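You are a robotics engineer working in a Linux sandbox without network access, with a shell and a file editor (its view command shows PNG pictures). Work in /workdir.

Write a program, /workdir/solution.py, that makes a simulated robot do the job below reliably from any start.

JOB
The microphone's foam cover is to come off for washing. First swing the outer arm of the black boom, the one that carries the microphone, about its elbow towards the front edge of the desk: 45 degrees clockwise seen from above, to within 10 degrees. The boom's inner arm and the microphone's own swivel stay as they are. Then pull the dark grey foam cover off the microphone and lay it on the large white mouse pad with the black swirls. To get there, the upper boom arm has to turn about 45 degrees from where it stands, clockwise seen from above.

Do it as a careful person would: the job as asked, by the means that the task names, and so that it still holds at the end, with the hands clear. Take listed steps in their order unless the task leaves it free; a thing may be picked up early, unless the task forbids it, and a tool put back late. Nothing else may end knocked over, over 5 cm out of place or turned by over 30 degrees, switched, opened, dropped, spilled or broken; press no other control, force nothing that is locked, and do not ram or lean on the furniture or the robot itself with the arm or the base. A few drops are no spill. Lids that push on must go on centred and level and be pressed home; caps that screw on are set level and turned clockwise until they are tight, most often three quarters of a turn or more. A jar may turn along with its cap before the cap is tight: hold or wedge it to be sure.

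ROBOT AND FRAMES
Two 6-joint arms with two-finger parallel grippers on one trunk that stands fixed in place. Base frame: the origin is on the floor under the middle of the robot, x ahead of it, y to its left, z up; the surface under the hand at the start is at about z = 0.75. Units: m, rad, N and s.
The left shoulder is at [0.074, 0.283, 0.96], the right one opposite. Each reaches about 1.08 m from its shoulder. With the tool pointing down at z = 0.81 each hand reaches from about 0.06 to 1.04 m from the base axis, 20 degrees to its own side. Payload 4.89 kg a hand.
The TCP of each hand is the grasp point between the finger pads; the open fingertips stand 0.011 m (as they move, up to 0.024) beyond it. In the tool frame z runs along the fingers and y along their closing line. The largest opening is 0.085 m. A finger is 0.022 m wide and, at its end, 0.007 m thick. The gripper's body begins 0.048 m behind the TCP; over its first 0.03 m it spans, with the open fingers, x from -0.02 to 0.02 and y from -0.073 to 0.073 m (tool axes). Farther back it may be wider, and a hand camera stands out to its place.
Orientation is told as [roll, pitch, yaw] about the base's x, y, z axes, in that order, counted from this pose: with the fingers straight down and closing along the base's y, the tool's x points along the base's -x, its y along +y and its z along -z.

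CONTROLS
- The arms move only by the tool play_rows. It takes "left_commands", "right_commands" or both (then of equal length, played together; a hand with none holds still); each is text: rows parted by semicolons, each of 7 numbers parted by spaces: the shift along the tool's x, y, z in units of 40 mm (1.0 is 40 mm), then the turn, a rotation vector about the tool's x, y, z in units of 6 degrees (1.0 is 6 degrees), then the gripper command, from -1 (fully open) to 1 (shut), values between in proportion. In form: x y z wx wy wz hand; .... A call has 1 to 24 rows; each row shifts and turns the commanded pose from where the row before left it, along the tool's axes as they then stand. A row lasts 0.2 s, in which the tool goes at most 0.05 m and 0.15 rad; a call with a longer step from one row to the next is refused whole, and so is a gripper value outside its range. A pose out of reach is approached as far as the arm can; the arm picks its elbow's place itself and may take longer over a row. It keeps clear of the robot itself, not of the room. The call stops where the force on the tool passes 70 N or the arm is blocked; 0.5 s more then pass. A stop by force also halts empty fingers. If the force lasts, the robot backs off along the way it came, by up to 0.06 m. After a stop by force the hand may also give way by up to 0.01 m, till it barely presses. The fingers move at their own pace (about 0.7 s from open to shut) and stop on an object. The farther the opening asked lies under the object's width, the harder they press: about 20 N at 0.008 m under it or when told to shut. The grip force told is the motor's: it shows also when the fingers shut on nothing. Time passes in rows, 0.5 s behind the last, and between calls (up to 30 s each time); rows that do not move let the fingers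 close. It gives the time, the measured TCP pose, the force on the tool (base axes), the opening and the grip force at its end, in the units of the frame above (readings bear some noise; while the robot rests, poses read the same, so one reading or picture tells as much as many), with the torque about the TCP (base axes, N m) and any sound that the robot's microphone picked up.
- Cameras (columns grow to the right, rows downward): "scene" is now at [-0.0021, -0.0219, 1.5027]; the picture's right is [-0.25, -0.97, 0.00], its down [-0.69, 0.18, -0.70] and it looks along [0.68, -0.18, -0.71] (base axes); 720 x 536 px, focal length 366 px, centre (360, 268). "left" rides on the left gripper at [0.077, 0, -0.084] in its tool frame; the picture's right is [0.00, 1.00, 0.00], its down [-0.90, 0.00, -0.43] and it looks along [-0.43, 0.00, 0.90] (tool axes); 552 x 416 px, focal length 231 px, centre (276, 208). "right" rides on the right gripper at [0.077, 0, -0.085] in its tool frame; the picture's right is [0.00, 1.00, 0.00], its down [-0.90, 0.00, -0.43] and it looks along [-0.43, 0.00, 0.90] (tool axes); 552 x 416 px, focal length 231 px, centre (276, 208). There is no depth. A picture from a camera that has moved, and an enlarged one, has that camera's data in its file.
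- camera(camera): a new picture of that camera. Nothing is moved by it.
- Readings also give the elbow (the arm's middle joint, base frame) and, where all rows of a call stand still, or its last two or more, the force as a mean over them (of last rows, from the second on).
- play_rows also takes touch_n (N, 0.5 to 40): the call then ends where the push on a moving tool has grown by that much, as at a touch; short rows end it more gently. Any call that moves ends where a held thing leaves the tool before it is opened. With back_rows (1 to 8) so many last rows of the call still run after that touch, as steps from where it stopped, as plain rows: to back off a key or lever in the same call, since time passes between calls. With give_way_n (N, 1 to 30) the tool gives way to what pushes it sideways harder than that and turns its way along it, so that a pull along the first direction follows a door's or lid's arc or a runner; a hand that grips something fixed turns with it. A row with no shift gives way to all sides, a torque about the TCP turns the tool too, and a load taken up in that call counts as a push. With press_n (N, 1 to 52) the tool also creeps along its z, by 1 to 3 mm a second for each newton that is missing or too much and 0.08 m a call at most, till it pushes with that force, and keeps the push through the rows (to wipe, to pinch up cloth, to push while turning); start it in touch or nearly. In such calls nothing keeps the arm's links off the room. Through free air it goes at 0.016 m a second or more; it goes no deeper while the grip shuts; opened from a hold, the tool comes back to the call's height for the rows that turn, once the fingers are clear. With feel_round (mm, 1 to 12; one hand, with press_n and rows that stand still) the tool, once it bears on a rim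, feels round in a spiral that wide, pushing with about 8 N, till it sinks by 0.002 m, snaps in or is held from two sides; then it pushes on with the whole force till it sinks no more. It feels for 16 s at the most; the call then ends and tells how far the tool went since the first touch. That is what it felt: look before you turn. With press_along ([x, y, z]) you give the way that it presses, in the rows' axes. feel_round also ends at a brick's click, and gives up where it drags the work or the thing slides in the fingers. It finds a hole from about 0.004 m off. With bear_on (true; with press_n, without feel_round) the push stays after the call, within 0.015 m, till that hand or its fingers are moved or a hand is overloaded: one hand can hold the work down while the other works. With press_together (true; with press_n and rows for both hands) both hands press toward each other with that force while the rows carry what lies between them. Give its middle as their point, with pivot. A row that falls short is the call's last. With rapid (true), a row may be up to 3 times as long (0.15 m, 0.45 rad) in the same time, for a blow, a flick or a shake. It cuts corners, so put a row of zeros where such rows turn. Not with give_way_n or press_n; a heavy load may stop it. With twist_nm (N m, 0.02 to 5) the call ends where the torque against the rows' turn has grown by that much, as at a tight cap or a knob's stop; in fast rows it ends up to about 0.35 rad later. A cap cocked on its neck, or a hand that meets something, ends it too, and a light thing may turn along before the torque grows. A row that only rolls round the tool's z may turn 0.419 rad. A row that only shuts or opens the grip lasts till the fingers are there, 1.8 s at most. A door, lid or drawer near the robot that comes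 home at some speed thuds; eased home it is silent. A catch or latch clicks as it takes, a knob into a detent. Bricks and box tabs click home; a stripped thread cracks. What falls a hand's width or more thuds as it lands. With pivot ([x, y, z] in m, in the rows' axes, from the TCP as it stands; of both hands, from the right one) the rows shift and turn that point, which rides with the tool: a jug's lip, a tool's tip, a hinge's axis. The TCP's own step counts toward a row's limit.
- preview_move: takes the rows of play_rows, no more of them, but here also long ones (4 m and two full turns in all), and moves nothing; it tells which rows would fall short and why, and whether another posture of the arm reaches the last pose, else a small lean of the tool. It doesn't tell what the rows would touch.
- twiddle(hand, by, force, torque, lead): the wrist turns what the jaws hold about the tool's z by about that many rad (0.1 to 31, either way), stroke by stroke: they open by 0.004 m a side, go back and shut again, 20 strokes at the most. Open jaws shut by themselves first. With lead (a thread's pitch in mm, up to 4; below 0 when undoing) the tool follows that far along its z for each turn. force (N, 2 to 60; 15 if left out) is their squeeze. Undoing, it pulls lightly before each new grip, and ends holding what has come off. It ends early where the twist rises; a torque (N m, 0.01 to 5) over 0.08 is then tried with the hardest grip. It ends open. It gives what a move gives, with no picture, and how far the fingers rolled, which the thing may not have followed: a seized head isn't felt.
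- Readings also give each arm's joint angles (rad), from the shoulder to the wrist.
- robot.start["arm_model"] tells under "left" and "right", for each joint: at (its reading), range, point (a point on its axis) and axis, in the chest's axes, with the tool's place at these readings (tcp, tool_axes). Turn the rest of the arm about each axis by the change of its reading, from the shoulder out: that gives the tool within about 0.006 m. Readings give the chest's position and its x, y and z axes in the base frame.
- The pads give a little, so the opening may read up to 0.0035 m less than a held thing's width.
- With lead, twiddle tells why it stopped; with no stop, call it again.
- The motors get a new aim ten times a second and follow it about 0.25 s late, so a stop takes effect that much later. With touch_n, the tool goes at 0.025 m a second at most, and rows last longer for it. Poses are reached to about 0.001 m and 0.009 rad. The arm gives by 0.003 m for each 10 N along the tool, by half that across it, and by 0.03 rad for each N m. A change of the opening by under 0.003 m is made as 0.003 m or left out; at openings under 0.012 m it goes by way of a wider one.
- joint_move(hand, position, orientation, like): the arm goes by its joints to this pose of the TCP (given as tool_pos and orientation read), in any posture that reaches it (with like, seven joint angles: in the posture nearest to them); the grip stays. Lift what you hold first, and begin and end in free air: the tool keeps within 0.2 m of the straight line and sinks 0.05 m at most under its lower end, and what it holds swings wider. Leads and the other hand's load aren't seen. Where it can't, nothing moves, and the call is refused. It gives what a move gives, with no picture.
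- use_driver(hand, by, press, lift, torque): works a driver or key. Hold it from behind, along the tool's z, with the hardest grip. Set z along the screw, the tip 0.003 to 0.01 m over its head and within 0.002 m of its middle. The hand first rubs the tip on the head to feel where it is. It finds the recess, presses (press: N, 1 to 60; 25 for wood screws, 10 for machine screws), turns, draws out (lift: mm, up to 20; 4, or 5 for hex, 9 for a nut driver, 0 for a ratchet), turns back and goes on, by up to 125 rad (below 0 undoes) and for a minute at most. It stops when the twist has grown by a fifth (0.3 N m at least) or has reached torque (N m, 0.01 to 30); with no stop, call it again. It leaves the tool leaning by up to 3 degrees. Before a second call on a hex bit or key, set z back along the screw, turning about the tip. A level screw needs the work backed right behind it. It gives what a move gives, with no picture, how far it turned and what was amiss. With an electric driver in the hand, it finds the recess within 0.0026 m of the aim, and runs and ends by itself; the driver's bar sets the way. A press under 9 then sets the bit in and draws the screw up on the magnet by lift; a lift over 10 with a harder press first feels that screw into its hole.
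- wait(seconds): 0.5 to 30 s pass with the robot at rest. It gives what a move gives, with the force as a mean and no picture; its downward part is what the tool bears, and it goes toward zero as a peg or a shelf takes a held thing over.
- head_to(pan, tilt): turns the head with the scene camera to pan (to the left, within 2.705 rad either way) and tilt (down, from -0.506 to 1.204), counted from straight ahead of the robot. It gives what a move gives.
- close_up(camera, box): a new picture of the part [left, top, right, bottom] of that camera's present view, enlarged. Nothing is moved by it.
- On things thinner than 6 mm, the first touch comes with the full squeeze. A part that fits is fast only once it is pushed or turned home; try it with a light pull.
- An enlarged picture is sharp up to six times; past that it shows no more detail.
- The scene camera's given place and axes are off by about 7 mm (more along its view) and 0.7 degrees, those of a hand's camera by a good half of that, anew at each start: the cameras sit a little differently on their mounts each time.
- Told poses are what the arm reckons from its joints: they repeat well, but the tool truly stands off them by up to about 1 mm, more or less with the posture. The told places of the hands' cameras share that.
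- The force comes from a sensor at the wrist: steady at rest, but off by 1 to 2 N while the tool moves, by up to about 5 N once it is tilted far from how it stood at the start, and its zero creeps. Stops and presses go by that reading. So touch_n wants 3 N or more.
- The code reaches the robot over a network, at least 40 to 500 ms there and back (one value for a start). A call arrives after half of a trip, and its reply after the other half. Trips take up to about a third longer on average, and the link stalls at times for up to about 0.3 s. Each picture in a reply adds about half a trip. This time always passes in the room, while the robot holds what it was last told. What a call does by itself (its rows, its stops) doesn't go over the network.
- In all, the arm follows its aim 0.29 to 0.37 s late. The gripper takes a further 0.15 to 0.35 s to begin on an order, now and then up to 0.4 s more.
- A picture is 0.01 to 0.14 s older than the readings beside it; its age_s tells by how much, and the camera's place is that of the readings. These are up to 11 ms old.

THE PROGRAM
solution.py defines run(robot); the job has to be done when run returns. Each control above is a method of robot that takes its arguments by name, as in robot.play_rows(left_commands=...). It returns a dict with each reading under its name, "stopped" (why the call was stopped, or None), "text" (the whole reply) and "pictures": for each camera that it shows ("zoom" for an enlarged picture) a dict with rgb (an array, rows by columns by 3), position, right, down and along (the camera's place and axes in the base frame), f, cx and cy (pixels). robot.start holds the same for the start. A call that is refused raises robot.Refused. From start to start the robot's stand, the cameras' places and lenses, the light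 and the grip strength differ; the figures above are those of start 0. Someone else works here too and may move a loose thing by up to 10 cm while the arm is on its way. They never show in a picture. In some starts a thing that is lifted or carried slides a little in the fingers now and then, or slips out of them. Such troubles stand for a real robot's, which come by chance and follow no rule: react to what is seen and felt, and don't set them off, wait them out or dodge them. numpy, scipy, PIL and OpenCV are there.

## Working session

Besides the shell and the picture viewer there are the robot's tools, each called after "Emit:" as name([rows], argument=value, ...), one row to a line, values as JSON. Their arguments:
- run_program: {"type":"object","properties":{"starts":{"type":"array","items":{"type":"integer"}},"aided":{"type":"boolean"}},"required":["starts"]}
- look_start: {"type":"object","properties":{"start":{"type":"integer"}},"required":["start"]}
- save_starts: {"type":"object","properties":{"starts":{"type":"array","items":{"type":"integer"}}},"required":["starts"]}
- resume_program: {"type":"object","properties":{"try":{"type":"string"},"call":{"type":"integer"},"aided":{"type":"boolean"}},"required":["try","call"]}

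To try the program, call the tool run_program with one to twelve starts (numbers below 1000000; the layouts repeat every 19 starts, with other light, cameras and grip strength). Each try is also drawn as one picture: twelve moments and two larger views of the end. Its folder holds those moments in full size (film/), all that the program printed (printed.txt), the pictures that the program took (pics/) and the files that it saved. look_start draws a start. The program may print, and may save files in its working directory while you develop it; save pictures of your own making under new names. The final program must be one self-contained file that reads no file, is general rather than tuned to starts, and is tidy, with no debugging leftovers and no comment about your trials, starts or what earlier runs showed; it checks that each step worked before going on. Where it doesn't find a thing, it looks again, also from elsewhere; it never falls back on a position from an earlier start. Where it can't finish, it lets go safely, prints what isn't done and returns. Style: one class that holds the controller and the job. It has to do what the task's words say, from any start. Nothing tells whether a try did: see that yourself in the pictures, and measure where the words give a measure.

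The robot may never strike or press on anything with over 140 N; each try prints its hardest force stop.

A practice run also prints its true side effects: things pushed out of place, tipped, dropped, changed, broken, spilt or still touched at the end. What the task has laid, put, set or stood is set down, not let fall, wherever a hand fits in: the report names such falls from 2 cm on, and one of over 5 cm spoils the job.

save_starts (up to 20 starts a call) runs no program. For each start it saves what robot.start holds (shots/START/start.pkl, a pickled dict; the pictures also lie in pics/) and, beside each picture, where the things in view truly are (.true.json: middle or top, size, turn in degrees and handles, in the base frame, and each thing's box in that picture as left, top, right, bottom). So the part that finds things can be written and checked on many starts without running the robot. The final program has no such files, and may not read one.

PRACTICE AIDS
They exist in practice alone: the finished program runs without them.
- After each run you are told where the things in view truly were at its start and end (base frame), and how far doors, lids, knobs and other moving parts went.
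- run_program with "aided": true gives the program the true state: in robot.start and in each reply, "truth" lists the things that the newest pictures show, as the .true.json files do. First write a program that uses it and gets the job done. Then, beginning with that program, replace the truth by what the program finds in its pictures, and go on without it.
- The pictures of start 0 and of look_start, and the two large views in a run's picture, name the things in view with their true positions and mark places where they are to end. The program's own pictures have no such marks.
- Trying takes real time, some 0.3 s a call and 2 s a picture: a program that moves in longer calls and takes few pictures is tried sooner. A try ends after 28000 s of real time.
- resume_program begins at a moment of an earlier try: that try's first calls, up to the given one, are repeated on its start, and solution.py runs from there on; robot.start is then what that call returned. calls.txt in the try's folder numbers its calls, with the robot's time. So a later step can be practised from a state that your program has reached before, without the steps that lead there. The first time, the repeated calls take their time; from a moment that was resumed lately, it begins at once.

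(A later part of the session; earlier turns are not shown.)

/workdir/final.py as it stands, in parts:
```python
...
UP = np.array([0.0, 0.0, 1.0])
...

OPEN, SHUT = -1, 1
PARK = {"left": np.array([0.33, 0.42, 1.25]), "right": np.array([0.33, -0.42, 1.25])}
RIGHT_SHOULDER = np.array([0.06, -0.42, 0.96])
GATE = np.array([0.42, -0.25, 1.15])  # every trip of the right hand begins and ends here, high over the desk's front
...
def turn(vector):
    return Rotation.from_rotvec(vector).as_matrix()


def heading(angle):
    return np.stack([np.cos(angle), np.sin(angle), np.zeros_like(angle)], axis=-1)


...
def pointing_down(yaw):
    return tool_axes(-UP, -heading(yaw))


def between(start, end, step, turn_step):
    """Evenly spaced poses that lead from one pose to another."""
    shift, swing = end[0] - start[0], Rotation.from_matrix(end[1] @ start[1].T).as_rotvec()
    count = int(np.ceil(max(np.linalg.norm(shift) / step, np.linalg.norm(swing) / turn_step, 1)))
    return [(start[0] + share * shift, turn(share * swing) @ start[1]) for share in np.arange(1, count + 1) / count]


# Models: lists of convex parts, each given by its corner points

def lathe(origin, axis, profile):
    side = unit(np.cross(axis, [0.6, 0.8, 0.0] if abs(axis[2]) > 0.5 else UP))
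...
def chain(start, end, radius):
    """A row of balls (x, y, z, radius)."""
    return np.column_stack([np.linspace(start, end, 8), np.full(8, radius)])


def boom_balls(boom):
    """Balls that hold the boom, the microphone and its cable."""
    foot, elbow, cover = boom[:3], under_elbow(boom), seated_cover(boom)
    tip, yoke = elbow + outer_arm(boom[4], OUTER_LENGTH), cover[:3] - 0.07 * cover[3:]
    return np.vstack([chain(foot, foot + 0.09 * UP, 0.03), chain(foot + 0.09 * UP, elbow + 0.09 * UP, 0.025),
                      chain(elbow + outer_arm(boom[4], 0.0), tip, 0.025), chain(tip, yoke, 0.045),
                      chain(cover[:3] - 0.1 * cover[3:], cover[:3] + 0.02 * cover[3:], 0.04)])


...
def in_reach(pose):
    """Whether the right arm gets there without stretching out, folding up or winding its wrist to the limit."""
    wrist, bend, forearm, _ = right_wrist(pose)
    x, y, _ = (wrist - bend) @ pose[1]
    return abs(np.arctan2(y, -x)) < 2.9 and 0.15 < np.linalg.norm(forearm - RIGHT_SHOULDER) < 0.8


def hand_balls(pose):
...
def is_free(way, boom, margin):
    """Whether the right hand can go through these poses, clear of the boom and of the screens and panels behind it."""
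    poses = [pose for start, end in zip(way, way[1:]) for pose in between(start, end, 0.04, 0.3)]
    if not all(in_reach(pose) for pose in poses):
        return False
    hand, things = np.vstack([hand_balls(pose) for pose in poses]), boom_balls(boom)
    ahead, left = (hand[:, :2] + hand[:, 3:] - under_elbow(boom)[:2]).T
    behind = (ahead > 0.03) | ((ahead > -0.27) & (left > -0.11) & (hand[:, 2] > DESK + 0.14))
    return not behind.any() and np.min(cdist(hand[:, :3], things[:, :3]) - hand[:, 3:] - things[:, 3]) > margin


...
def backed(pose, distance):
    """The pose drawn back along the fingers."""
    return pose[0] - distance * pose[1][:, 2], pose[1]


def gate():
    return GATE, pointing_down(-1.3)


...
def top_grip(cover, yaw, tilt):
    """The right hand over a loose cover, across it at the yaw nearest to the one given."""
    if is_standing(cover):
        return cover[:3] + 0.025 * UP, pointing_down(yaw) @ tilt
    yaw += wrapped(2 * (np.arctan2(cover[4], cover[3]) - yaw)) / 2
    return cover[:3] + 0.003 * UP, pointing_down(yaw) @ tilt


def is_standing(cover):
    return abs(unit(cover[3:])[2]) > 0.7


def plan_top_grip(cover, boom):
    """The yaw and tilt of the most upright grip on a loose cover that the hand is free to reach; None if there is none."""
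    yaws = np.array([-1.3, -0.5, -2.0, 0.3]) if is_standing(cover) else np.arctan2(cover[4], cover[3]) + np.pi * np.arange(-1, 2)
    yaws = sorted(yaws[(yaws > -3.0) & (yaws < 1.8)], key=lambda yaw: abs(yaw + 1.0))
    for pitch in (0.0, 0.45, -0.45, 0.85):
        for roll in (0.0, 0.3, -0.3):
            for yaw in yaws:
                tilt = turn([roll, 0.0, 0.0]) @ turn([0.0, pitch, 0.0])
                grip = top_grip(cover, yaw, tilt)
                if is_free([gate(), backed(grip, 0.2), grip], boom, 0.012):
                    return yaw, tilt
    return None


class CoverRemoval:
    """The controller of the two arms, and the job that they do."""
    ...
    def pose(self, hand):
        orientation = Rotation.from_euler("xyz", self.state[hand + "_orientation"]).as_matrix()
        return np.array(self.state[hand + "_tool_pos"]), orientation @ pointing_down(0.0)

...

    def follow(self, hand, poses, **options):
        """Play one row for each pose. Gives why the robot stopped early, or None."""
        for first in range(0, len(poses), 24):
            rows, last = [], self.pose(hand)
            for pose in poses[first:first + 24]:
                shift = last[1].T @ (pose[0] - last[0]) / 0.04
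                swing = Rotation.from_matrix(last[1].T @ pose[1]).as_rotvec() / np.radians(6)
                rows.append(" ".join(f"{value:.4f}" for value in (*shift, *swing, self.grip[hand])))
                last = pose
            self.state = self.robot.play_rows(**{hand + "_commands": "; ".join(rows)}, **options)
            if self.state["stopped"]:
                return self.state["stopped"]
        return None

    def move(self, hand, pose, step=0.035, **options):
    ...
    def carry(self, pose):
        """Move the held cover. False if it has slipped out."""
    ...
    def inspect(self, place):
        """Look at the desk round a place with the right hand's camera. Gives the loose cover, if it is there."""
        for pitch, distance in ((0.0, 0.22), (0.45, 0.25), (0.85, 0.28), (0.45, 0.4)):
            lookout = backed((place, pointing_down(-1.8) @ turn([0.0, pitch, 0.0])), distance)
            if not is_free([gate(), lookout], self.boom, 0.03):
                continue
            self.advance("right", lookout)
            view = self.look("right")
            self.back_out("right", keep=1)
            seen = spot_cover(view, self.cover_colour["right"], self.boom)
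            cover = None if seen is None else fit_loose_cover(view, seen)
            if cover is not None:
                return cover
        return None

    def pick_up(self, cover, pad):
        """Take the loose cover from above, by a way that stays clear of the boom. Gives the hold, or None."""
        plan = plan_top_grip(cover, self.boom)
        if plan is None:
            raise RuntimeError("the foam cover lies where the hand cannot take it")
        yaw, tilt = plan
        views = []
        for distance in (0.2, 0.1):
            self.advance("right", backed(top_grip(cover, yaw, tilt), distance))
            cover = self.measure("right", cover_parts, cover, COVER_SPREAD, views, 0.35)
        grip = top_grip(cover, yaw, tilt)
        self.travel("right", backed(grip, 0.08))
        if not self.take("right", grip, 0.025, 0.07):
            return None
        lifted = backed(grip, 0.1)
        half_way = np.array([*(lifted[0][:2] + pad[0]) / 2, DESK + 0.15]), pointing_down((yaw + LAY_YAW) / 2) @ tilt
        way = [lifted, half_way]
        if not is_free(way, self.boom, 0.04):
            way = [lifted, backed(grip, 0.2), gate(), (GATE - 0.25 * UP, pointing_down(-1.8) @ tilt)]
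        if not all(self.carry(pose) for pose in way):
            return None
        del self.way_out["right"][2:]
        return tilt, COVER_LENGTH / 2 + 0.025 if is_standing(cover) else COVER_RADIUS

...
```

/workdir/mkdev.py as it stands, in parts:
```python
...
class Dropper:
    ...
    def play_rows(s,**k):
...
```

```bash
cd /workdir && cat t11.py; echo ------; cat clear.py; echo ------; cat ik.py; echo ------; cat mkdev.py
```

```text
from ik import *
from final import *
import clear,sys
off=[(0,0),(-.05,.1)][int(sys.argv[1])]
g=np.array([.685+off[0],.438+off[1],.75,np.radians(-42.7),np.radians(-170.7)])
E=clear.env(off,SWING); bad=0; worst=(9,)
A=Arm('right'); A.go((PARK['right'],pointing_down(0))); A.go(gate()); q0=A.q.copy()
print('y:   ',' '.join('%4.0f'%(y*100) for y in np.r_[.35:0:-.05,0:-.7:-.15]))
for x in np.r_[.3:.62:.06,.7,.8]:
    row=''
    for y in np.r_[.35:0:-.05,0:-.7:-.15]:
        n=0;look=0
        c=np.array([x+off[0],y+off[1],.78])
        for pitch,d in ((0.0, 0.22), (0.45, 0.25), (0.85, 0.28), (0.45, 0.4)):
            lo=backed((c, pointing_down(-1.8) @ turn([0.0, pitch, 0.0])), d)
            if is_free([gate(),lo],g,.03):
                look+=1; A.q=q0.copy(); r=A.go(lo,5)
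                if r[0]=='-' or 'ERR' in r: print('LOOK',c,pitch,r)
        for a in np.radians([-75,-45,-15,15,45,75]):
            cov=np.r_[c,heading(a)]; p=plan_top_grip(cov,g)
            if p is None: continue
            n+=1; gr=top_grip(cov,*p); A.q=q0.copy(); r=[A.go(backed(gr,.2),5),A.go(gr,2)]
            if any(k[0]=='-' or 'ERR' in k for k in r): bad+=1; print('BAD',c,np.degrees(a),p[0],r)
            for pose in between(gate(),backed(gr,.2),.06,.5)+[backed(gr,.1),gr]:
                dd=clear.dist(clear.arm('right',*pose)[0],E)
                if dd[0]<worst[0]: worst=dd+(c,)
        row+='  %d/%d'%(n,look)
    print('%.2f '%x,row)
print(bad,worst)
------
import numpy as np
from scipy.spatial.transform import Rotation as Rot
def Rz(a): return Rot.from_rotvec([0,0,a]).as_matrix()
def quad(a,b,c,d,n=16):
    a,b,c,d=map(np.array,(a,b,c,d));t=np.linspace(0,1,n)
    return np.array([(a*(1-u)+b*u)*(1-v)+(c*(1-u)+d*u)*v for u in t for v in t])
def seg(a,b,r,n=10): return np.array([[*(np.array(a)*(1-t)+np.array(b)*t),r] for t in np.linspace(0,1,n)])
def wr(P,r): return np.hstack([P,np.full((len(P),1),r)])
FIX={'mixer':wr(quad([.95,.1835,.916],[.756,.401,.911],[.926,.16,1.175],[.7406,.40,1.157]),0.012),
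'deck':wr(quad([.8515,.214,1.168],[.687,.326,1.161],[.8076,.18,1.335],[.6746,.305,1.332]),0.006),
'dials':seg([.677,.291,1.307],[.697,.315,1.183],.012),
'call':wr(quad([.655,.3125,1.159],[.632,.372,1.157],[.652,.311,1.239],[.629,.368,1.235],6),0.005),
'puck':np.array([[.708,.4015,1.014,.04]]),
'mon':wr(quad([.945,.17,.79],[.945,-.5,.79],[.97,.17,1.17],[.97,-.5,1.17],20),0.01),
'inner':seg([.684,.439,.84],[.881,.257,.85],.022,20)}
PIV=np.array([.881,.257,0]);AZ=np.radians(-126.0)
AX=np.array([-.42,-.072,.904]);FC=np.array([.66,-.126,1.011])
MOV={'foam':seg(FC-AX*.05,FC+AX*.03,.031),'mic':seg(FC-AX*.13,FC-AX*.05,.04),
'xlr':seg([.685,-.04,.954],[.69,.06,.91],.014),'stem':seg([.7253,.042,.8975],[.69,-.08,.93],.018)}
def arm(h,p,R,flip=1):
    s=1 if h=='left' else -1
    B=np.array([.06,.42*s,.96]); z=R[:,2]; C=p-.242*z
    d=C[:2]-B[:2]; D=np.linalg.norm(d)
    if D<.14: return None
    b=np.arctan2(d[1],d[0])+s*np.arcsin(.134/D)
    e=np.array([np.cos(b),np.sin(b),0]); n=s*np.array([np.sin(b),-np.cos(b),0])
    a=np.cross(n,z)*s*flip; sn=np.linalg.norm(a); a/=sn
    P6=C-.1*a; P5=P6-.127*n; S=B+.007*n; v=P5-S; L=np.linalg.norm(v)
    if L>.812: return None
    u=v/L; w=np.cross(u,n)*s*-1
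    if w[2]<0: w=-w
    x=(.425**2-.392**2+L*L)/2/L; E=S+u*x+w*np.sqrt(max(0,.425**2-x*x))
    cam=p+R@[.077,0,-.084]
    caps={'upper':(B+.138*n,E+.131*n,.055),'elbow':(E,E+.14*n,.058),'fore':(E,P5,.043),'w1':(P5-.02*n,P5+.12*n,.043),'w2':(P6-.015*a,C,.043),
      'w3':(C-.02*z,p-.11*z,.043),'body':(p+R@[0,.052,-.07],p+R@[0,-.052,-.07],.024),'cam':(cam+R@[.004,0,-.012],cam+R@[.004,0,-.03],.024),'brk':(cam+R@[0,0,-.03],p+R@[.03,0,-.13],.012)}
    return caps,L,sn,a
def dist(caps,obs):
    best=(9,'','')
    for cn,(a,b,r) in caps.items():
        d=b-a
        for on,O in obs.items():
            t=np.clip((O[:,:3]-a)@d/(d@d),0,1); m=(np.linalg.norm(O[:,:3]-a-t[:,None]*d,axis=1)-O[:,3]).min()-r
            if m<best[0]: best=(round(m,3),cn,on)
    return best
def env(off,sw):
    o={k:v+[*off,0,0] for k,v in FIX.items()}
    for k,v in MOV.items():
        w=v.copy(); w[:,:3]=(v[:,:3]-PIV)@Rz(-sw).T+PIV+[*off,0]; o[k]=w
    return o
OFFS=[(0,0),(-.05,.1),(-.05,.05)]
def barpose(off,sw,r,tilt,side,roll=0):
    u=np.array([np.cos(AZ-sw),np.sin(AZ-sw),0]); p=PIV+[*off,0]+r*u+[0,0,.881+.08*r+.005]
    z=-np.sin(tilt)*u-np.cos(tilt)*np.array([0,0,1.]); x=(np.cos(tilt)*u-np.sin(tilt)*np.array([0,0,1.]))*side
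    R=np.stack([x,np.cross(z,x),z],1)
    return p,Rot.from_rotvec(u*roll).as_matrix()@R
if __name__=='__main__':
  import itertools
  out=[]
  for h,flip,r,tilt,side,roll in itertools.product(['left','right'],[1,-1],[.13,.16,.19],[-10,0,10,20,30,40],[1,-1],[0]):
    worst=(9,);Lm=0
    for off in OFFS:
        for sw in [0,12,24,36,48]:
            p,R=barpose(off,np.radians(sw),r,np.radians(tilt),side,np.radians(roll)); A=arm(h,p,R,flip)
            if A is None: worst=(-9,);break
            d=dist(A[0],env(off,np.radians(sw)))+(off,sw); Lm=max(Lm,A[1])
            if d[0]<worst[0]: worst=d
    out.append((worst,h,flip,r,tilt,side,roll,round(Lm,3)))
  for o in sorted(out,key=lambda o:-o[0][0])[:30]: print(o)
  print(arm('left',np.array([.5028,.3318,1.2059]),np.diag([-1.,1,-1]))[0])
  print(arm('right',np.array([.3789,-.0823,1.2287]),np.diag([-1.,1,-1]))[0])
------
import pickle,numpy as np
from scipy.spatial.transform import Rotation as Rot
S0=pickle.load(open('/workdir/shots/0/start.pkl','rb')); AM=S0['arm_model']
class Arm:
    def __init__(s,h):
        m=AM[h]; J=m['at']; s.q0=np.array(J); s.rng=np.array(m['range']); s.P=np.array(m['point'])+[0,0,.96]; s.A=np.array(m['axis'])
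        s.A/=np.linalg.norm(s.A,axis=1,keepdims=True)+1e-12; s.p=np.array(m['tcp'])+[0,0,.96]; s.R=np.diag([-1.,1,-1]); s.q=s.q0.copy(); s.free=[i for i in range(len(J)) if s.rng[i,1]-s.rng[i,0]>.01]
    def fk(s,q):
        R=np.eye(3);t=np.zeros(3);ax=[];pt=[]
        for P,A,d in zip(s.P,s.A,q-s.q0):
            ax.append(R@A);pt.append(R@P+t); Q=Rot.from_rotvec(A*d).as_matrix(); t=t+R@(P-Q@P); R=R@Q
        return R@s.p+t,R@s.R,np.array(ax),np.array(pt)
    def to(s,p,R):
        for _ in range(30):
            p0,R0,ax,pt=s.fk(s.q); e=np.r_[p-p0,Rot.from_matrix(R@R0.T).as_rotvec()]
            if np.abs(e).max()<1e-4: break
            J=np.vstack([np.cross(ax,p0-pt).T,ax.T])[:,s.free]; s.q[s.free]+=J.T@np.linalg.solve(J@J.T+1e-5*np.eye(6),e)
        return np.abs(e).max()
    def go(s,pose,n=8):
        p,R=s.fk(s.q)[:2]; rv=Rot.from_matrix(pose[1]@R.T).as_rotvec(); worst=(9,0); err=0
        for t in np.arange(1,n+1)/n:
            err=max(err,s.to(p+(pose[0]-p)*t,Rot.from_rotvec(rv*t).as_matrix()@R))
            m=np.minimum(s.q-s.rng[:,0],s.rng[:,1]-s.q)[s.free]
            if m.min()<worst[0]: worst=(m.min(),s.free[m.argmin()]+1)
        return '%.2f/J%d'%worst+('' if err<1e-3 else '!ERR')
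------
import sys,pickle,json
plan=json.loads(sys.argv[1]); key={}
for k,v in plan.items():
    key[tuple(round(x,2) for x in pickle.load(open(f'shots/{k}/start.pkl','rb'))['left_tool_pos'])]=v
open('solution.py','w').write(open('final.py').read()+'''

PLAN=%r
class Dropper:
    def __init__(s,r):
        s.r=r; s.n=0; s.log=open('log.txt','w'); p=np.array(r.start['left_tool_pos'])
        s.plan=list(min(PLAN.items(),key=lambda kv:np.abs(p-kv[0]).sum())[1])
    def __getattr__(s,k): return getattr(s.r,k)
    def note(s,*a): print(*a,file=s.log,flush=True)
    def camera(s,camera):
        r=s.r.camera(camera=camera); T=r.get('truth') or []; T=T['things'] if isinstance(T,dict) else T
        s.note('cam',camera,[(t['centre'],t.get('tilt'),t['yaw']) for t in T if 'foam' in t['name']]); return r
    def play_rows(s,**k):
        rows=[x.split() for x in k.get('right_commands','').split(';') if x]
        if len(rows)>1 and float(rows[0][6])>0 and s.plan:
            if s.n+len(rows)>s.plan[0]:
                i=s.plan.pop(0)-s.n; s.n=0; rows=rows[:i+5]
                for x in rows[i:]: x[6]='-1'
                k['right_commands']='; '.join(' '.join(x) for x in rows); s.r.play_rows(**k)
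                r=dict(s.r.play_rows(right_commands='0 0 0 0 0 0 -1')); r['stopped']='dev drop'; s.note('DROP',r['t'],r['right_tool_pos']); return r
            s.n+=len(rows)
        r=s.r.play_rows(**k); h='right' if 'right_commands' in k else 'left'
        s.note(h[0],r['t'],r[h+'_tool_pos'],r[h+'_orientation'],r[h+'_gripper_width'],(r['stopped'] or '')[:70]); return r
def run(robot):
    CoverRemoval(Dropper(robot)).run()
'''%key)
```

```bash
cd /workdir && python3 - <<'E'
s=open('final.py').read()
s=s.replace("chain(cover[:3] - 0.1 * cover[3:], cover[:3] + 0.02 * cover[3:], 0.04)","chain(cover[:3] - 0.125 * cover[3:], cover[:3] + 0.02 * cover[3:], 0.04)")
s=s.replace("""    x, y, _ = (wrist - bend) @ pose[1]
    return abs(np.arctan2(y, -x)) < 2.9 and 0.15 < np.linalg.norm(forearm - RIGHT_SHOULDER) < 0.8
""","""    x, y, _ = (wrist - bend) @ pose[1]
    return (abs(np.arctan2(y, -x)) < 2.9 and np.linalg.norm((wrist - RIGHT_SHOULDER)[:2]) > 0.18
            and 0.15 < np.linalg.norm(forearm - RIGHT_SHOULDER) < 0.8)
""")
open('final.py','w').write(s)
E
(time python3 t11.py 0 > t11_0.txt 2>&1) 2>&1 | grep real & (python3 t11.py 1 > t11_1.txt 2>&1); wait; cat t11_0.txt t11_1.txt | cut -c1-200
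```

```text
real	0m22.567s
y:      35   30   25   20   15   10    5    0  -15  -30  -45  -60
0.30    6/3  6/3  6/3  6/4  6/4  6/3  6/3  6/3  6/3  6/4  6/4  6/4
0.36    5/2  5/2  6/2  6/3  6/3  6/3  6/4  6/4  6/4  6/4  6/4  6/4
0.42    1/1  2/1  4/2  4/2  5/3  6/3  6/3  6/3  6/4  6/4  6/4  6/4
0.48    0/1  0/1  0/1  0/2  0/3  0/3  6/3  6/4  6/4  6/4  6/4  6/4
0.54    0/1  0/1  0/1  0/2  0/2  0/3  5/3  6/4  6/4  6/4  6/4  6/4
0.60    0/0  0/1  0/1  0/2  0/3  3/3  6/3  6/4  6/4  6/4  6/4  6/4
0.70    0/0  0/0  0/2  0/2  1/3  6/3  6/3  6/4  6/4  6/4  6/4  6/4
0.80    0/0  0/1  0/2  0/2  1/3  6/3  6/3  6/4  6/4  6/4  6/4  6/3
0 (np.float64(0.008), 'w1', 'mic', array([0.42, 0.3 , 0.78]))
y:      35   30   25   20   15   10    5    0  -15  -30  -45  -60
0.30    6/0  6/0  6/2  6/3  6/3  6/4  6/3  6/3  6/2  6/2  6/4  6/4
0.36    4/1  5/2  5/2  6/3  6/3  6/3  6/4  6/4  6/3  6/4  6/4  6/4
0.42    0/1  1/1  4/2  3/2  5/3  6/3  6/3  6/3  6/4  6/4  6/4  6/4
0.48    0/1  0/1  0/1  0/2  0/3  0/3  6/3  6/4  6/4  6/4  6/4  6/4
0.54    0/1  0/1  0/1  0/2  0/2  0/3  5/3  6/4  6/4  6/4  6/4  6/4
0.60    0/0  0/1  0/1  0/2  0/3  3/3  6/3  6/4  6/4  6/4  6/4  6/4
0.70    0/0  0/0  0/2  0/2  1/3  6/3  6/3  6/4  6/4  6/4  6/4  6/4
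0.80    0/0  0/1  0/2  0/2  1/3  6/3  6/3  6/3  6/4  6/4  6/4  6/4
0 (np.float64(0.011), 'body', 'mic', array([0.49, 0.15, 0.78]))
```

```bash
cd /workdir && python3 mkdev.py '{"15":[3,15],"4":[14,10],"3":[16,6]}' && tail -30 solution.py | head -5
```

```text
        raise RuntimeError("there is no free place on the mouse pad")


def run(robot):
    CoverRemoval(robot).run()
```

Emit:
run_program(starts=[15,4,3], aided=true)

```text
start 15: the program ran to its end; ended at 184 s after 98 calls; force stops 0; side effects: none; picture: runs/009_start15/film.png
truly, at the start (base frame, m): upper boom arm middle [0.721, 0.152, 0.902], turned to 0.0 degrees (shut 0.0, open 60.0); foam windscreen middle [0.61, -0.076, 1.011], turned -88.0 degrees; mouse pad surface top [0.71, -0.409, 0.754], turned -90.0 degrees; join call key middle [0.583, 0.401, 1.218], slid to -0.0 (shut 0.0, open 0.002); hand call key middle [0.593, 0.375, 1.194], slid to -0.0 (shut 0.0, open 0.002); mute call key middle [0.583, 0.401, 1.193], slid to -0.0 (shut 0.0, open 0.002); next call key middle [0.593, 0.375, 1.175], slid to -0.0 (shut 0.0, open 0.002); share call key middle [0.584, 0.4, 1.174], slid to -0.0 (shut 0.0, open 0.002); script speed dial middle [0.638, 0.355, 1.245], turned to 200.0 degrees (shut 0.0, open 270.0); fill light dial middle [0.633, 0.349, 1.276], turned to 200.0 degrees (shut 0.0, open 270.0); key light dial middle [0.628, 0.343, 1.307], turned to 200.0 degrees (shut 0.0, open 270.0); key light deck key middle [0.695, 0.317, 1.253], slid to -0.0 (shut 0.0, open 0.002); guest deck key middle [0.691, 0.313, 1.277], slid to -0.0 (shut 0.0, open 0.002); cam on deck key middle [0.699, 0.322, 1.229], slid to -0.0 (shut 0.0, open 0.002); starting deck key middle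 [0.687, 0.308, 1.301], slid to -0.0 (shut 0.0, open 0.002); alert deck key middle [0.702, 0.326, 1.206], slid to -0.0 (shut 0.0, open 0.002)
truly, at the end (base frame, m): upper boom arm middle [0.642, 0.276, 0.902], turned to 45.2 degrees (shut 0.0, open 60.0); foam windscreen middle [0.648, -0.45, 0.783], turned 132.0 degrees; mouse pad surface top [0.71, -0.409, 0.754], turned -90.0 degrees; join call key middle [0.583, 0.401, 1.218], slid to -0.0 (shut 0.0, open 0.002); mute call key middle [0.583, 0.401, 1.193], slid to -0.0 (shut 0.0, open 0.002); share call key middle [0.584, 0.4, 1.174], slid to -0.0 (shut 0.0, open 0.002); leave call key middle [0.592, 0.376, 1.219], slid to -0.0 (shut 0.0, open 0.002); hand call key middle [0.593, 0.375, 1.194], slid to -0.0 (shut 0.0, open 0.002); next call key middle [0.593, 0.375, 1.175], slid to -0.0 (shut 0.0, open 0.002); fill light dial middle [0.633, 0.349, 1.276], turned to 200.0 degrees (shut 0.0, open 270.0); key light dial middle [0.628, 0.343, 1.307], turned to 200.0 degrees (shut 0.0, open 270.0); script speed dial middle [0.638, 0.355, 1.245], turned to 200.0 degrees (shut 0.0, open 270.0); stream volume dial middle [0.643, 0.361, 1.214], turned to 200.0 degrees (shut 0.0, open 270.0); alert volume dial middle [0.648, 0.367, 1.183], turned to 200.0 degrees (shut 0.0, open 270.0); guest deck key middle [0.691, 0.313, 1.277], slid to -0.0 (shut 0.0, open 0.002); starting deck key middle [0.687, 0.308, 1.301], slid to -0.0 (shut 0.0, open 0.002)
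truly, parts that move: upper boom arm turns from 0 (shut) to 60 (open) degrees: 0 at the start, 0 to 45.4 on the way, 45.2 at the end; join call key slides from 0 (shut) to 2 (open) mm: -0 at the start, -0 to -0 on the way, -0 at the end; hand call key slides from 0 (shut) to 2 (open) mm: -0 at the start, -0 to -0 on the way, -0 at the end; mute call key slides from 0 (shut) to 2 (open) mm: -0 at the start, -0 to -0 on the way, -0 at the end; next call key slides from 0 (shut) to 2 (open) mm: -0 at the start, -0 to -0 on the way, -0 at the end; share call key slides from 0 (shut) to 2 (open) mm: -0 at the start, -0 to -0 on the way, -0 at the end; script speed dial turns from 0 (shut) to 270 (open) degrees: 200 at the start, 200 to 200 on the way, 200 at the end; fill light dial turns from 0 (shut) to 270 (open) degrees: 200 at the start, 200 to 200 on the way, 200 at the end
Done: the boom's outer arm is swung, and the foam cover lies on the mouse pad.

start 4: the program ran to its end; ended at 124 s after 58 calls; force stops 0; side effects: mic foam was dropped, not set down; picture: runs/009_start4/film.png
truly, at the start (base frame, m): upper boom arm middle [0.721, 0.202, 0.902], turned to 0.0 degrees (shut 0.0, open 60.0); foam windscreen middle [0.61, -0.026, 1.011], turned -88.0 degrees; mouse pad surface top [0.71, -0.359, 0.754], turned -90.0 degrees; share call key middle [0.584, 0.45, 1.174], slid to -0.0 (shut 0.0, open 0.002); cam on deck key middle [0.699, 0.372, 1.229], slid to -0.0 (shut 0.0, open 0.002); alert deck key middle [0.702, 0.376, 1.206], slid to -0.0 (shut 0.0, open 0.002); key light deck key middle [0.695, 0.367, 1.253], slid to -0.0 (shut 0.0, open 0.002); go live deck key middle [0.706, 0.381, 1.182], slid to -0.0 (shut 0.0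, open 0.002); guest deck key middle [0.691, 0.363, 1.277], slid to -0.0 (shut 0.0, open 0.002); starting deck key middle [0.687, 0.358, 1.301], slid to -0.0 (shut 0.0, open 0.002); cam off deck key middle [0.718, 0.357, 1.23], slid to -0.0 (shut 0.0, open 0.002); quiet deck key middle [0.722, 0.361, 1.206], slid to -0.0 (shut 0.0, open 0.002); fill light deck key middle [0.714, 0.352, 1.253], slid to -0.0 (shut 0.0, open 0.002); end live deck key middle [0.726, 0.366, 1.182], slid to -0.0 (shut 0.0, open 0.002); desk deck key middle [0.711, 0.348, 1.277], slid to -0.0 (shut 0.0, open 0.002); chat deck key middle [0.707, 0.343, 1.301], slid to -0.0 (shut 0.0, open 0.002)
truly, at the end (base frame, m): upper boom arm middle [0.643, 0.324, 0.902], turned to 44.7 degrees (shut 0.0, open 60.0); foam windscreen middle [0.281, 0.237, 0.779], turned 173.0 degrees; mouse pad surface top [0.71, -0.359, 0.754], turned -90.0 degrees; join call key middle [0.583, 0.451, 1.218], slid to -0.0 (shut 0.0, open 0.002); mute call key middle [0.583, 0.451, 1.193], slid to -0.0 (shut 0.0, open 0.002); leave call key middle [0.592, 0.426, 1.219], slid to -0.0 (shut 0.0, open 0.002); share call key middle [0.584, 0.45, 1.174], slid to -0.0 (shut 0.0, open 0.002); hand call key middle [0.593, 0.425, 1.194], slid to -0.0 (shut 0.0, open 0.002); next call key middle [0.593, 0.425, 1.175], slid to -0.0 (shut 0.0, open 0.002); key light dial middle [0.628, 0.393, 1.307], turned to 200.0 degrees (shut 0.0, open 270.0); fill light dial middle [0.633, 0.399, 1.276], turned to 200.0 degrees (shut 0.0, open 270.0); script speed dial middle [0.638, 0.405, 1.245], turned to 200.0 degrees (shut 0.0, open 270.0); stream volume dial middle [0.643, 0.411, 1.214], turned to 200.0 degrees (shut 0.0, open 270.0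); alert volume dial middle [0.648, 0.417, 1.183], turned to 200.0 degrees (shut 0.0, open 270.0); starting deck key middle [0.687, 0.358, 1.301], slid to -0.0 (shut 0.0, open 0.002); guest deck key middle [0.691, 0.363, 1.277], slid to -0.0 (shut 0.0, open 0.002)
truly, parts that move: upper boom arm turns from 0 (shut) to 60 (open) degrees: 0 at the start, 0 to 44.8 on the way, 44.7 at the end; share call key slides from 0 (shut) to 2 (open) mm: -0 at the start, -0 to -0 on the way, -0 at the end; cam on deck key slides from 0 (shut) to 2 (open) mm: -0 at the start, -0 to -0 on the way, -0 at the end; alert deck key slides from 0 (shut) to 2 (open) mm: -0 at the start, -0 to -0 on the way, -0 at the end; key light deck key slides from 0 (shut) to 2 (open) mm: -0 at the start, -0 to -0 on the way, -0 at the end; go live deck key slides from 0 (shut) to 2 (open) mm: -0 at the start, -0 to -0 on the way, -0 at the end; guest deck key slides from 0 (shut) to 2 (open) mm: -0 at the start, -0 to -0 on the way, -0 at the end; starting deck key slides from 0 (shut) to 2 (open) mm: -0 at the start, -0 to -0 on the way, -0 at the end
Stopped: the right hand did not reach its place (out of reach). Not done: laying the foam cover on the mouse pad.

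start 3: the program ran to its end; ended at 200 s after 103 calls; force stops 0; side effects: none; picture: runs/009_start3/film.png
truly, at the start (base frame, m): upper boom arm middle [0.771, 0.102, 0.902], turned to 0.0 degrees (shut 0.0, open 60.0); foam windscreen middle [0.66, -0.126, 1.011], turned -88.0 degrees; mouse pad surface top [0.76, -0.459, 0.754], turned -90.0 degrees; hand call key middle [0.643, 0.325, 1.194], slid to -0.0 (shut 0.0, open 0.002); leave call key middle [0.642, 0.326, 1.219], slid to -0.0 (shut 0.0, open 0.002); next call key middle [0.643, 0.325, 1.175], slid to -0.0 (shut 0.0, open 0.002); script speed dial middle [0.688, 0.305, 1.245], turned to 200.0 degrees (shut 0.0, open 270.0); stream volume dial middle [0.693, 0.311, 1.214], turned to 200.0 degrees (shut 0.0, open 270.0); fill light dial middle [0.683, 0.299, 1.276], turned to 200.0 degrees (shut 0.0, open 270.0); alert volume dial middle [0.698, 0.317, 1.183], turned to 200.0 degrees (shut 0.0, open 270.0); key light dial middle [0.678, 0.293, 1.307], turned to 200.0 degrees (shut 0.0, open 270.0); cam on deck key middle [0.749, 0.272, 1.229], slid to -0.0 (shut 0.0, open 0.002); key light deck key middle [0.745, 0.267, 1.253], slid to -0.0 (shut 0.0, open 0.002); alert deck key middle [0.752, 0.276, 1.206], slid to -0.0 (shut 0.0, open 0.002); guest deck key middle [0.741, 0.263, 1.277], slid to -0.0 (shut 0.0, open 0.002); go live deck key middle [0.756, 0.281, 1.182], slid to -0.0 (shut 0.0, open 0.002)
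truly, at the end (base frame, m): upper boom arm middle [0.694, 0.22, 0.902], turned to 43.4 degrees (shut 0.0, open 60.0); foam windscreen middle [0.7, -0.513, 0.783], turned -47.0 degrees; mouse pad surface top [0.76, -0.459, 0.754], turned -90.0 degrees; join call key middle [0.633, 0.351, 1.218], slid to -0.0 (shut 0.0, open 0.002); mute call key middle [0.633, 0.351, 1.193], slid to -0.0 (shut 0.0, open 0.002); share call key middle [0.634, 0.35, 1.174], slid to -0.0 (shut 0.0, open 0.002); leave call key middle [0.642, 0.326, 1.219], slid to -0.0 (shut 0.0, open 0.002); hand call key middle [0.643, 0.325, 1.194], slid to -0.0 (shut 0.0, open 0.002); next call key middle [0.643, 0.325, 1.175], slid to -0.0 (shut 0.0, open 0.002); fill light dial middle [0.683, 0.299, 1.276], turned to 200.0 degrees (shut 0.0, open 270.0); key light dial middle [0.678, 0.293, 1.307], turned to 200.0 degrees (shut 0.0, open 270.0); script speed dial middle [0.688, 0.305, 1.245], turned to 200.0 degrees (shut 0.0, open 270.0); stream volume dial middle [0.693, 0.311, 1.214], turned to 200.0 degrees (shut 0.0, open 270.0); alert volume dial middle [0.698, 0.317, 1.183], turned to 200.0 degrees (shut 0.0, open 270.0); guest deck key middle [0.741, 0.263, 1.277], slid to -0.0 (shut 0.0, open 0.002); starting deck key middle [0.737, 0.258, 1.301], slid to -0.0 (shut 0.0, open 0.002)
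truly, parts that move: upper boom arm turns from 0 (shut) to 60 (open) degrees: 0 at the start, 0 to 44.3 on the way, 43.4 at the end; hand call key slides from 0 (shut) to 2 (open) mm: -0 at the start, -0 to -0 on the way, -0 at the end; leave call key slides from 0 (shut) to 2 (open) mm: -0 at the start, -0 to -0 on the way, -0 at the end; next call key slides from 0 (shut) to 2 (open) mm: -0 at the start, -0 to -0 on the way, -0 at the end; script speed dial turns from 0 (shut) to 270 (open) degrees: 200 at the start, 200 to 200 on the way, 200 at the end; stream volume dial turns from 0 (shut) to 270 (open) degrees: 200 at the start, 200 to 200 on the way, 200 at the end; fill light dial turns from 0 (shut) to 270 (open) degrees: 200 at the start, 200 to 200 on the way, 200 at the end; alert volume dial turns from 0 (shut) to 270 (open) degrees: 200 at the start, 200 to 200 on the way, 200 at the end
Done: the boom's outer arm is swung, and the foam cover lies on the mouse pad.
```

```bash
cd /workdir && tail -22 runs/009_start4/log.txt | cut -c1-190
```

```text
r 62.4 [0.4205, -0.25, 1.15] [-0.002, 0.0, -1.299] 0.0852 
r 65.2 [0.3623, 0.0725, 1.1101] [0.291, 0.752, -1.684] 0.0852 
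cam right [([0.404, 0.24, 1.011], 25, -133.0)]
r 67.8 [0.3503, 0.1553, 1.0228] [1.499, 1.126, -0.593] 0.0852 
cam right [([0.404, 0.24, 1.011], 25, -133.0)]
r 73.2 [0.4055, 0.2394, 1.0052] [1.496, 1.133, -0.595] 0.0852 
r 75.4 [0.4053, 0.2401, 1.0058] [1.498, 1.133, -0.593] 0.06 
DROP 83.8 [0.3543, 0.2739, 1.1429]
r 84.8 [0.3543, 0.2739, 1.1429] [1.498, 1.133, -0.586] 0.0852 
r 86.1 [0.3045, 0.1875, 1.1454] [1.503, 1.133, -0.583] 0.0852 
r 90.2 [0.4196, -0.25, 1.1498] [-0.009, 0.002, -1.295] 0.0852 
r 93.6 [0.3299, -0.4199, 1.2484] [0.0, -0.002, 0.0] 0.0852 
cam scene [([0.281, 0.237, 0.779], 90, 173.0)]
cam scene [([0.281, 0.237, 0.779], 90, 173.0)]
r 100.3 [0.4193, -0.2492, 1.1509] [-0.004, 0.002, -1.3] 0.0852 
r 103.7 [0.2655, 0.1269, 1.0057] [0.0, 0.449, -1.801] 0.0852 
cam right [([0.281, 0.237, 0.779], 90, 173.0)]
r 107.2 [0.42, -0.2497, 1.1489] [0.001, 0.01, -1.295] 0.0852 
r 114.1 [0.2483, 0.1898, 0.9792] [-0.281, -0.037, 1.14] 0.0852 
r 115.1 [0.2489, 0.1914, 0.9786] [-0.281, -0.038, 1.138] 0.0852 
r 120.7 [0.4205, -0.249, 1.1501] [0.007, 0.011, -1.292] 0.0852 
r 124.0 [0.3304, -0.4197, 1.2494] [-0.007, -0.002, 0.0] 0.0852 
```

View /workdir/runs/009_start4/film.png

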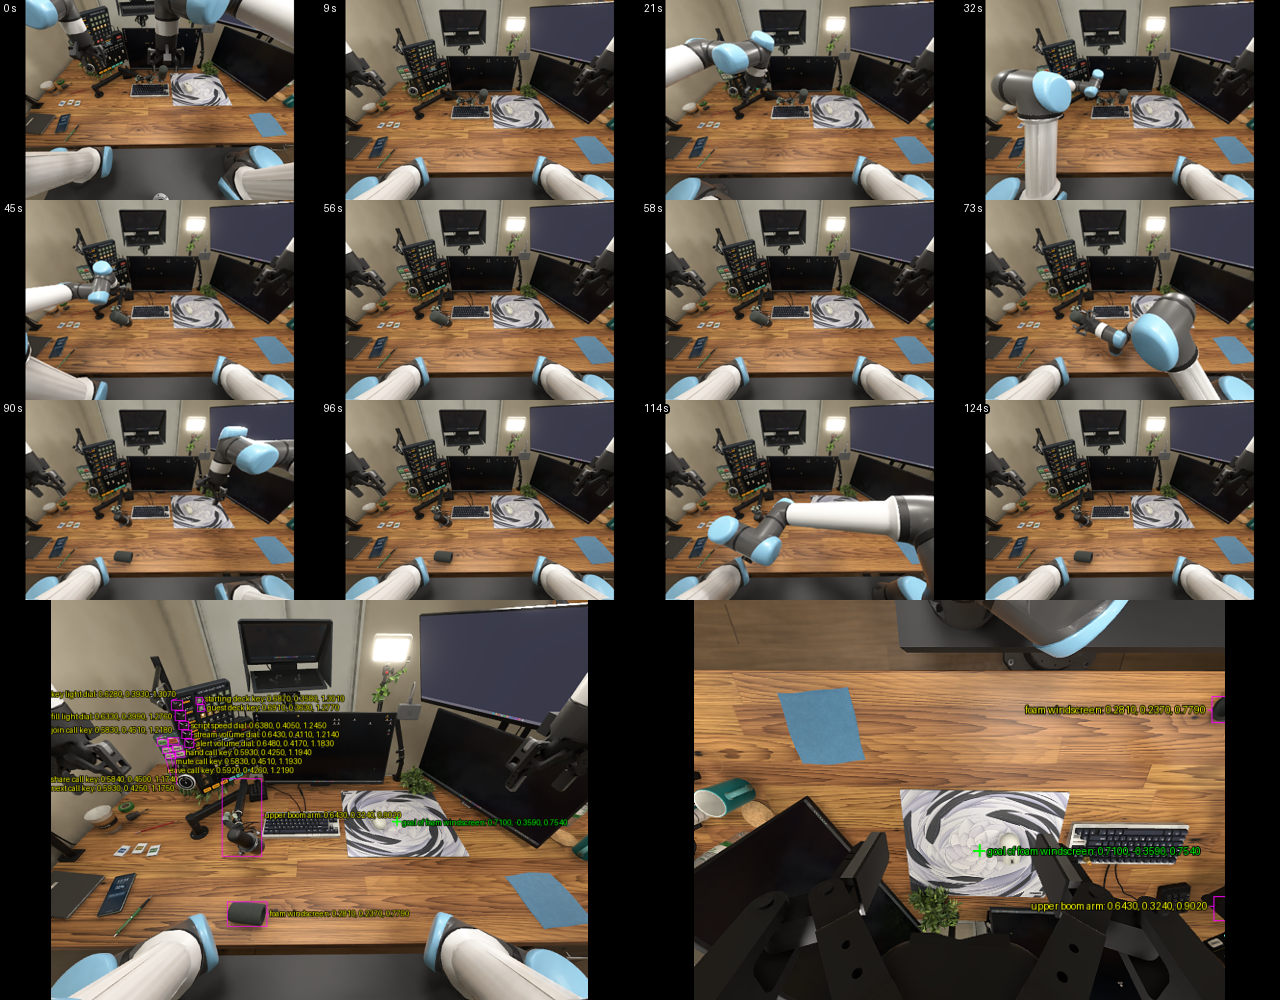

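```bash
cd /workdir && tail -12 runs/009_start4/calls.txt | cut -c1-150; cat final.py > solution.py; cat >> solution.py <<'E'

def run(robot):
    c=CoverRemoval(robot)
    cover=np.array([0.281,0.237,0.779,*heading(np.radians(83))])
    n=0
    for yaw in (-1.69,1.45):
      for pitch,roll in ((0,0),(0,.3),(0,-.3),(.45,0),(-.45,0)):
        tilt = turn([roll, 0.0, 0.0]) @ turn([0.0, pitch, 0.0])
        g=top_grip(cover,yaw,tilt)
        rows,last=[],c.pose('right')
        for pose in between(last,backed(g,.2),.05,.2)[:22]+[backed(g,.1),g]:
            shift = last[1].T @ (pose[0] - last[0]) / 0.04
            swing = Rotation.from_matrix(last[1].T @ pose[1]).as_rotvec() / np.radians(6)
            rows.append(" ".join(f"{value:.4f}" for value in (*shift, *swing, -1))); last=pose
        try:
            r=robot.preview_move(right_commands='; '.join(rows))
            print(yaw,pitch,roll,len(rows),{k:v for k,v in r.items() if k!='pictures'} if n<2 else r['text'][:300]); n+=1
        except robot.Refused as e: print('ref',e)
E
```

```text
47 94.7 s head_to
48 94.8 s camera
49 96.1 s head_to
50 96.2 s camera
51 100.3 s play_rows
52 103.7 s play_rows
53 103.8 s camera
54 107.2 s play_rows
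55 114.1 s play_rows
56 115.1 s play_rows
57 120.7 s play_rows
58 124.0 s play_rows
```

Emit:
resume_program(try="009_start4", call=54)

```text
start 4: the program ran to its end; ended at 108 s after 10 calls; force stops 0; side effects: mic foam was dropped, not set down; picture: runs/010_start4/film.png
truly, at the start (base frame, m): upper boom arm middle [0.721, 0.202, 0.902], turned to 0.0 degrees (shut 0.0, open 60.0); foam windscreen middle [0.61, -0.026, 1.011], turned -88.0 degrees; mouse pad surface top [0.71, -0.359, 0.754], turned -90.0 degrees; share call key middle [0.584, 0.45, 1.174], slid to -0.0 (shut 0.0, open 0.002); cam on deck key middle [0.699, 0.372, 1.229], slid to -0.0 (shut 0.0, open 0.002); alert deck key middle [0.702, 0.376, 1.206], slid to -0.0 (shut 0.0, open 0.002); key light deck key middle [0.695, 0.367, 1.253], slid to -0.0 (shut 0.0, open 0.002); go live deck key middle [0.706, 0.381, 1.182], slid to -0.0 (shut 0.0, open 0.002); guest deck key middle [0.691, 0.363, 1.277], slid to -0.0 (shut 0.0, open 0.002); starting deck key middle [0.687, 0.358, 1.301], slid to -0.0 (shut 0.0, open 0.002); cam off deck key middle [0.718, 0.357, 1.23], slid to -0.0 (shut 0.0, open 0.002); quiet deck key middle [0.722, 0.361, 1.206], slid to -0.0 (shut 0.0, open 0.002); fill light deck key middle [0.714, 0.352, 1.253], slid to -0.0 (shut 0.0, open 0.002); end live deck key middle [0.726, 0.366, 1.182], slid to -0.0 (shut 0.0, open 0.002); desk deck key middle [0.711, 0.348, 1.277], slid to -0.0 (shut 0.0, open 0.002); chat deck key middle [0.707, 0.343, 1.301], slid to -0.0 (shut 0.0, open 0.002)
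truly, at the end (base frame, m): upper boom arm middle [0.643, 0.324, 0.902], turned to 44.7 degrees (shut 0.0, open 60.0); foam windscreen middle [0.281, 0.237, 0.779], turned 173.0 degrees; mouse pad surface top [0.71, -0.359, 0.754], turned -90.0 degrees; join call key middle [0.583, 0.451, 1.218], slid to -0.0 (shut 0.0, open 0.002); mute call key middle [0.583, 0.451, 1.193], slid to -0.0 (shut 0.0, open 0.002); leave call key middle [0.592, 0.426, 1.219], slid to -0.0 (shut 0.0, open 0.002); share call key middle [0.584, 0.45, 1.174], slid to -0.0 (shut 0.0, open 0.002); hand call key middle [0.593, 0.425, 1.194], slid to -0.0 (shut 0.0, open 0.002); next call key middle [0.593, 0.425, 1.175], slid to -0.0 (shut 0.0, open 0.002); key light dial middle [0.628, 0.393, 1.307], turned to 200.0 degrees (shut 0.0, open 270.0); fill light dial middle [0.633, 0.399, 1.276], turned to 200.0 degrees (shut 0.0, open 270.0); script speed dial middle [0.638, 0.405, 1.245], turned to 200.0 degrees (shut 0.0, open 270.0); stream volume dial middle [0.643, 0.411, 1.214], turned to 200.0 degrees (shut 0.0, open 270.0); alert volume dial middle [0.648, 0.417, 1.183], turned to 200.0 degrees (shut 0.0, open 270.0); starting deck key middle [0.687, 0.358, 1.301], slid to -0.0 (shut 0.0, open 0.002); guest deck key middle [0.691, 0.363, 1.277], slid to -0.0 (shut 0.0, open 0.002)
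truly, parts that move: upper boom arm turns from 0 (shut) to 60 (open) degrees: 0 at the start, 0 to 44.8 on the way, 44.7 at the end; share call key slides from 0 (shut) to 2 (open) mm: -0 at the start, -0 to -0 on the way, -0 at the end; cam on deck key slides from 0 (shut) to 2 (open) mm: -0 at the start, -0 to -0 on the way, -0 at the end; alert deck key slides from 0 (shut) to 2 (open) mm: -0 at the start, -0 to -0 on the way, -0 at the end; key light deck key slides from 0 (shut) to 2 (open) mm: -0 at the start, -0 to -0 on the way, -0 at the end; go live deck key slides from 0 (shut) to 2 (open) mm: -0 at the start, -0 to -0 on the way, -0 at the end; guest deck key slides from 0 (shut) to 2 (open) mm: -0 at the start, -0 to -0 on the way, -0 at the end; starting deck key slides from 0 (shut) to 2 (open) mm: -0 at the start, -0 to -0 on the way, -0 at the end
-1.69 0 0 13 {'stopped': None, 'text': 'every row is in reach', 'every row is in reach': ''}
-1.69 0 0.3 13 {'stopped': None, 'text': 'every row is in reach', 'every row is in reach': ''}
-1.69 0 -0.3 14 right hand would fall short: row 11, 12, 13, 14 (row 11: the arm would meet the other arm; short by 0.004 m and 0.0 rad; no clear posture reaches the last pose from here; it does with the tool turned by [0.035, 0.262, 0.0] rad about the base axes)
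-1.69 0.45 0 12 every row is in reach
-1.69 -0.45 0 15 right hand would fall short: row 11, 12, 13, 14 (row 11: the arm would meet the other arm; short by 0.013 m and 0.017 rad; another posture of the arm reaches the last pose)
1.45 0 0 16 every row is in reach
1.45 0 0.3 16 right hand would fall short: row 13, 14, 15, 16 (row 13: the arm would meet the other arm; short by 0.02 m and 0.105 rad; no clear posture reaches the last pose from here; it does with the tool turned by [-0.157, 0.209, -0.052] rad about the base axes)
1.45 0 -0.3 16 every row is in reach
1.45 0.45 0 16 right hand would fall short: row 12, 13, 14, 15 (row 12: the arm would meet the other arm; short by 0.019 m and 0.087 rad; another posture of the arm reaches the last pose)
1.45 -0.45 0 16 every row is in reach
```

```bash
cd /workdir && cp final.py final_v1.py && python3 - <<'E'
s=open('final.py').read()
def rep(a,b):
    global s
    assert s.count(a)==1,(s.count(a),a)
    s=s.replace(a,b)
rep('''def between(start, end, step, turn_step):''','''def between(start, end, step, turn_step):''')
rep('''

# Models: lists of convex parts''','''

def along_way(way, step, turn_step):
    return [pose for start, end in zip(way, way[1:]) for pose in between(start, end, step, turn_step)]


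# Models: lists of convex parts''')
rep('''    poses = [pose for start, end in zip(way, way[1:]) for pose in between(start, end, 0.04, 0.3)]
''','''    poses = along_way(way, 0.04, 0.3)
''')
rep('''def plan_top_grip(cover, boom):
    """The yaw and tilt of the most upright grip on a loose cover that the hand is free to reach; None if there is none."""
    yaws = np.array([-1.3, -0.5, -2.0, 0.3]) if is_standing(cover) else np.arctan2(cover[4], cover[3]) + np.pi * np.arange(-1, 2)
    yaws = sorted(yaws[(yaws > -3.0) & (yaws < 1.8)], key=lambda yaw: abs(yaw + 1.0))
    for pitch in (0.0, 0.45, -0.45, 0.85):
        for roll in (0.0, 0.3, -0.3):
            for yaw in yaws:
                tilt = turn([roll, 0.0, 0.0]) @ turn([0.0, pitch, 0.0])
                grip = top_grip(cover, yaw, tilt)
                if is_free([gate(), backed(grip, 0.2), grip], boom, 0.012):
                    return yaw, tilt
    return None
''','''def top_grip_choices(cover):
    """The yaws and tilts at which a loose cover can be taken, the most upright first."""
    across = np.arctan2(cover[4], cover[3]) + np.pi * np.arange(-1, 2)
    yaws = [-1.3, -0.5, -2.0, 0.3] if is_standing(cover) else across[(across > -3.0) & (across < 1.8)]
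    return [(yaw, turn([roll, 0.0, 0.0]) @ turn([0.0, pitch, 0.0]))
            for pitch in (0.0, 0.45, -0.45, 0.85) for roll in (0.0, 0.3, -0.3)
            for yaw in sorted(yaws, key=lambda yaw: abs(yaw + 1.0))]
''')
rep('''    def follow(self, hand, poses, **options):
        """Play one row for each pose. Gives why the robot stopped early, or None."""
        for first in range(0, len(poses), 24):
            rows, last = [], self.pose(hand)
            for pose in poses[first:first + 24]:
                shift = last[1].T @ (pose[0] - last[0]) / 0.04
                swing = Rotation.from_matrix(last[1].T @ pose[1]).as_rotvec() / np.radians(6)
                rows.append(" ".join(f"{value:.4f}" for value in (*shift, *swing, self.grip[hand])))
                last = pose
            self.state = self.robot.play_rows(**{hand + "_commands": "; ".join(rows)}, **options)
            if self.state["stopped"]:
                return self.state["stopped"]
        return None
''','''    def commands(self, hand, poses):
        """One row for each pose, from where the hand is."""
        rows = []
        for last, pose in zip([self.pose(hand)] + poses, poses):
            shift = last[1].T @ (pose[0] - last[0]) / 0.04
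            swing = Rotation.from_matrix(last[1].T @ pose[1]).as_rotvec() / np.radians(6)
            rows.append(" ".join(f"{value:.4f}" for value in (*shift, *swing, self.grip[hand])))
        return {hand + "_commands": "; ".join(rows)}

    def follow(self, hand, poses, **options):
        """Go through the poses. Gives why the robot stopped early, or None."""
        for first in range(0, len(poses), MOST_ROWS):
            self.state = self.robot.play_rows(**self.commands(hand, poses[first:first + MOST_ROWS]), **options)
            if self.state["stopped"]:
                return self.state["stopped"]
        return None

    def can_go(self, way, margin):
        """Whether the right hand can go from where it is through these poses, clear of the room and of the robot."""
        way = [self.pose("right")] + way
        if not is_free(way, self.boom, margin):
            return False
        preview = self.robot.preview_move(**self.commands("right", along_way(way, 0.08, 0.3)[:MOST_ROWS]))
        return "fall short" not in preview["text"]
''')
rep('''OPEN, SHUT = -1, 1
''','''OPEN, SHUT = -1, 1
MOST_ROWS = 24
''')
rep('''            if not is_free([gate(), lookout], self.boom, 0.03):''','''            if not self.can_go([lookout], 0.03):''')
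rep('''        plan = plan_top_grip(cover, self.boom)
        if plan is None:
            raise RuntimeError("the foam cover lies where the hand cannot take it")
        yaw, tilt = plan
        views = []
''','''        for yaw, tilt in top_grip_choices(cover):
            grip = top_grip(cover, yaw, tilt)
            if self.can_go([backed(grip, 0.2), grip], 0.012):
                break
        else:
            raise RuntimeError("the foam cover lies where the hand cannot take it")
        views = []
''')
rep('''        way = [lifted, half_way]
        if not is_free(way, self.boom, 0.04):
            way = [lifted, backed(grip, 0.2), gate(), (GATE - 0.25 * UP, pointing_down(-1.8) @ tilt)]
        if not all(self.carry(pose) for pose in way):
            return None
''','''        if not self.carry(lifted):
            return None
        way = [half_way]
        if not self.can_go(way, 0.04):
            way = [backed(grip, 0.2), gate(), (GATE - 0.25 * UP, pointing_down(-1.8) @ tilt)]
        if not all(self.carry(pose) for pose in way):
            return None
''')
open('final.py','w').write(s)
E
python3 -c "import final" && python3 mkdev.py '{"4":[14,10],"6":[13],"8":[15],"10":[17],"1":[21,4]}'
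```

```text
(no output)
```

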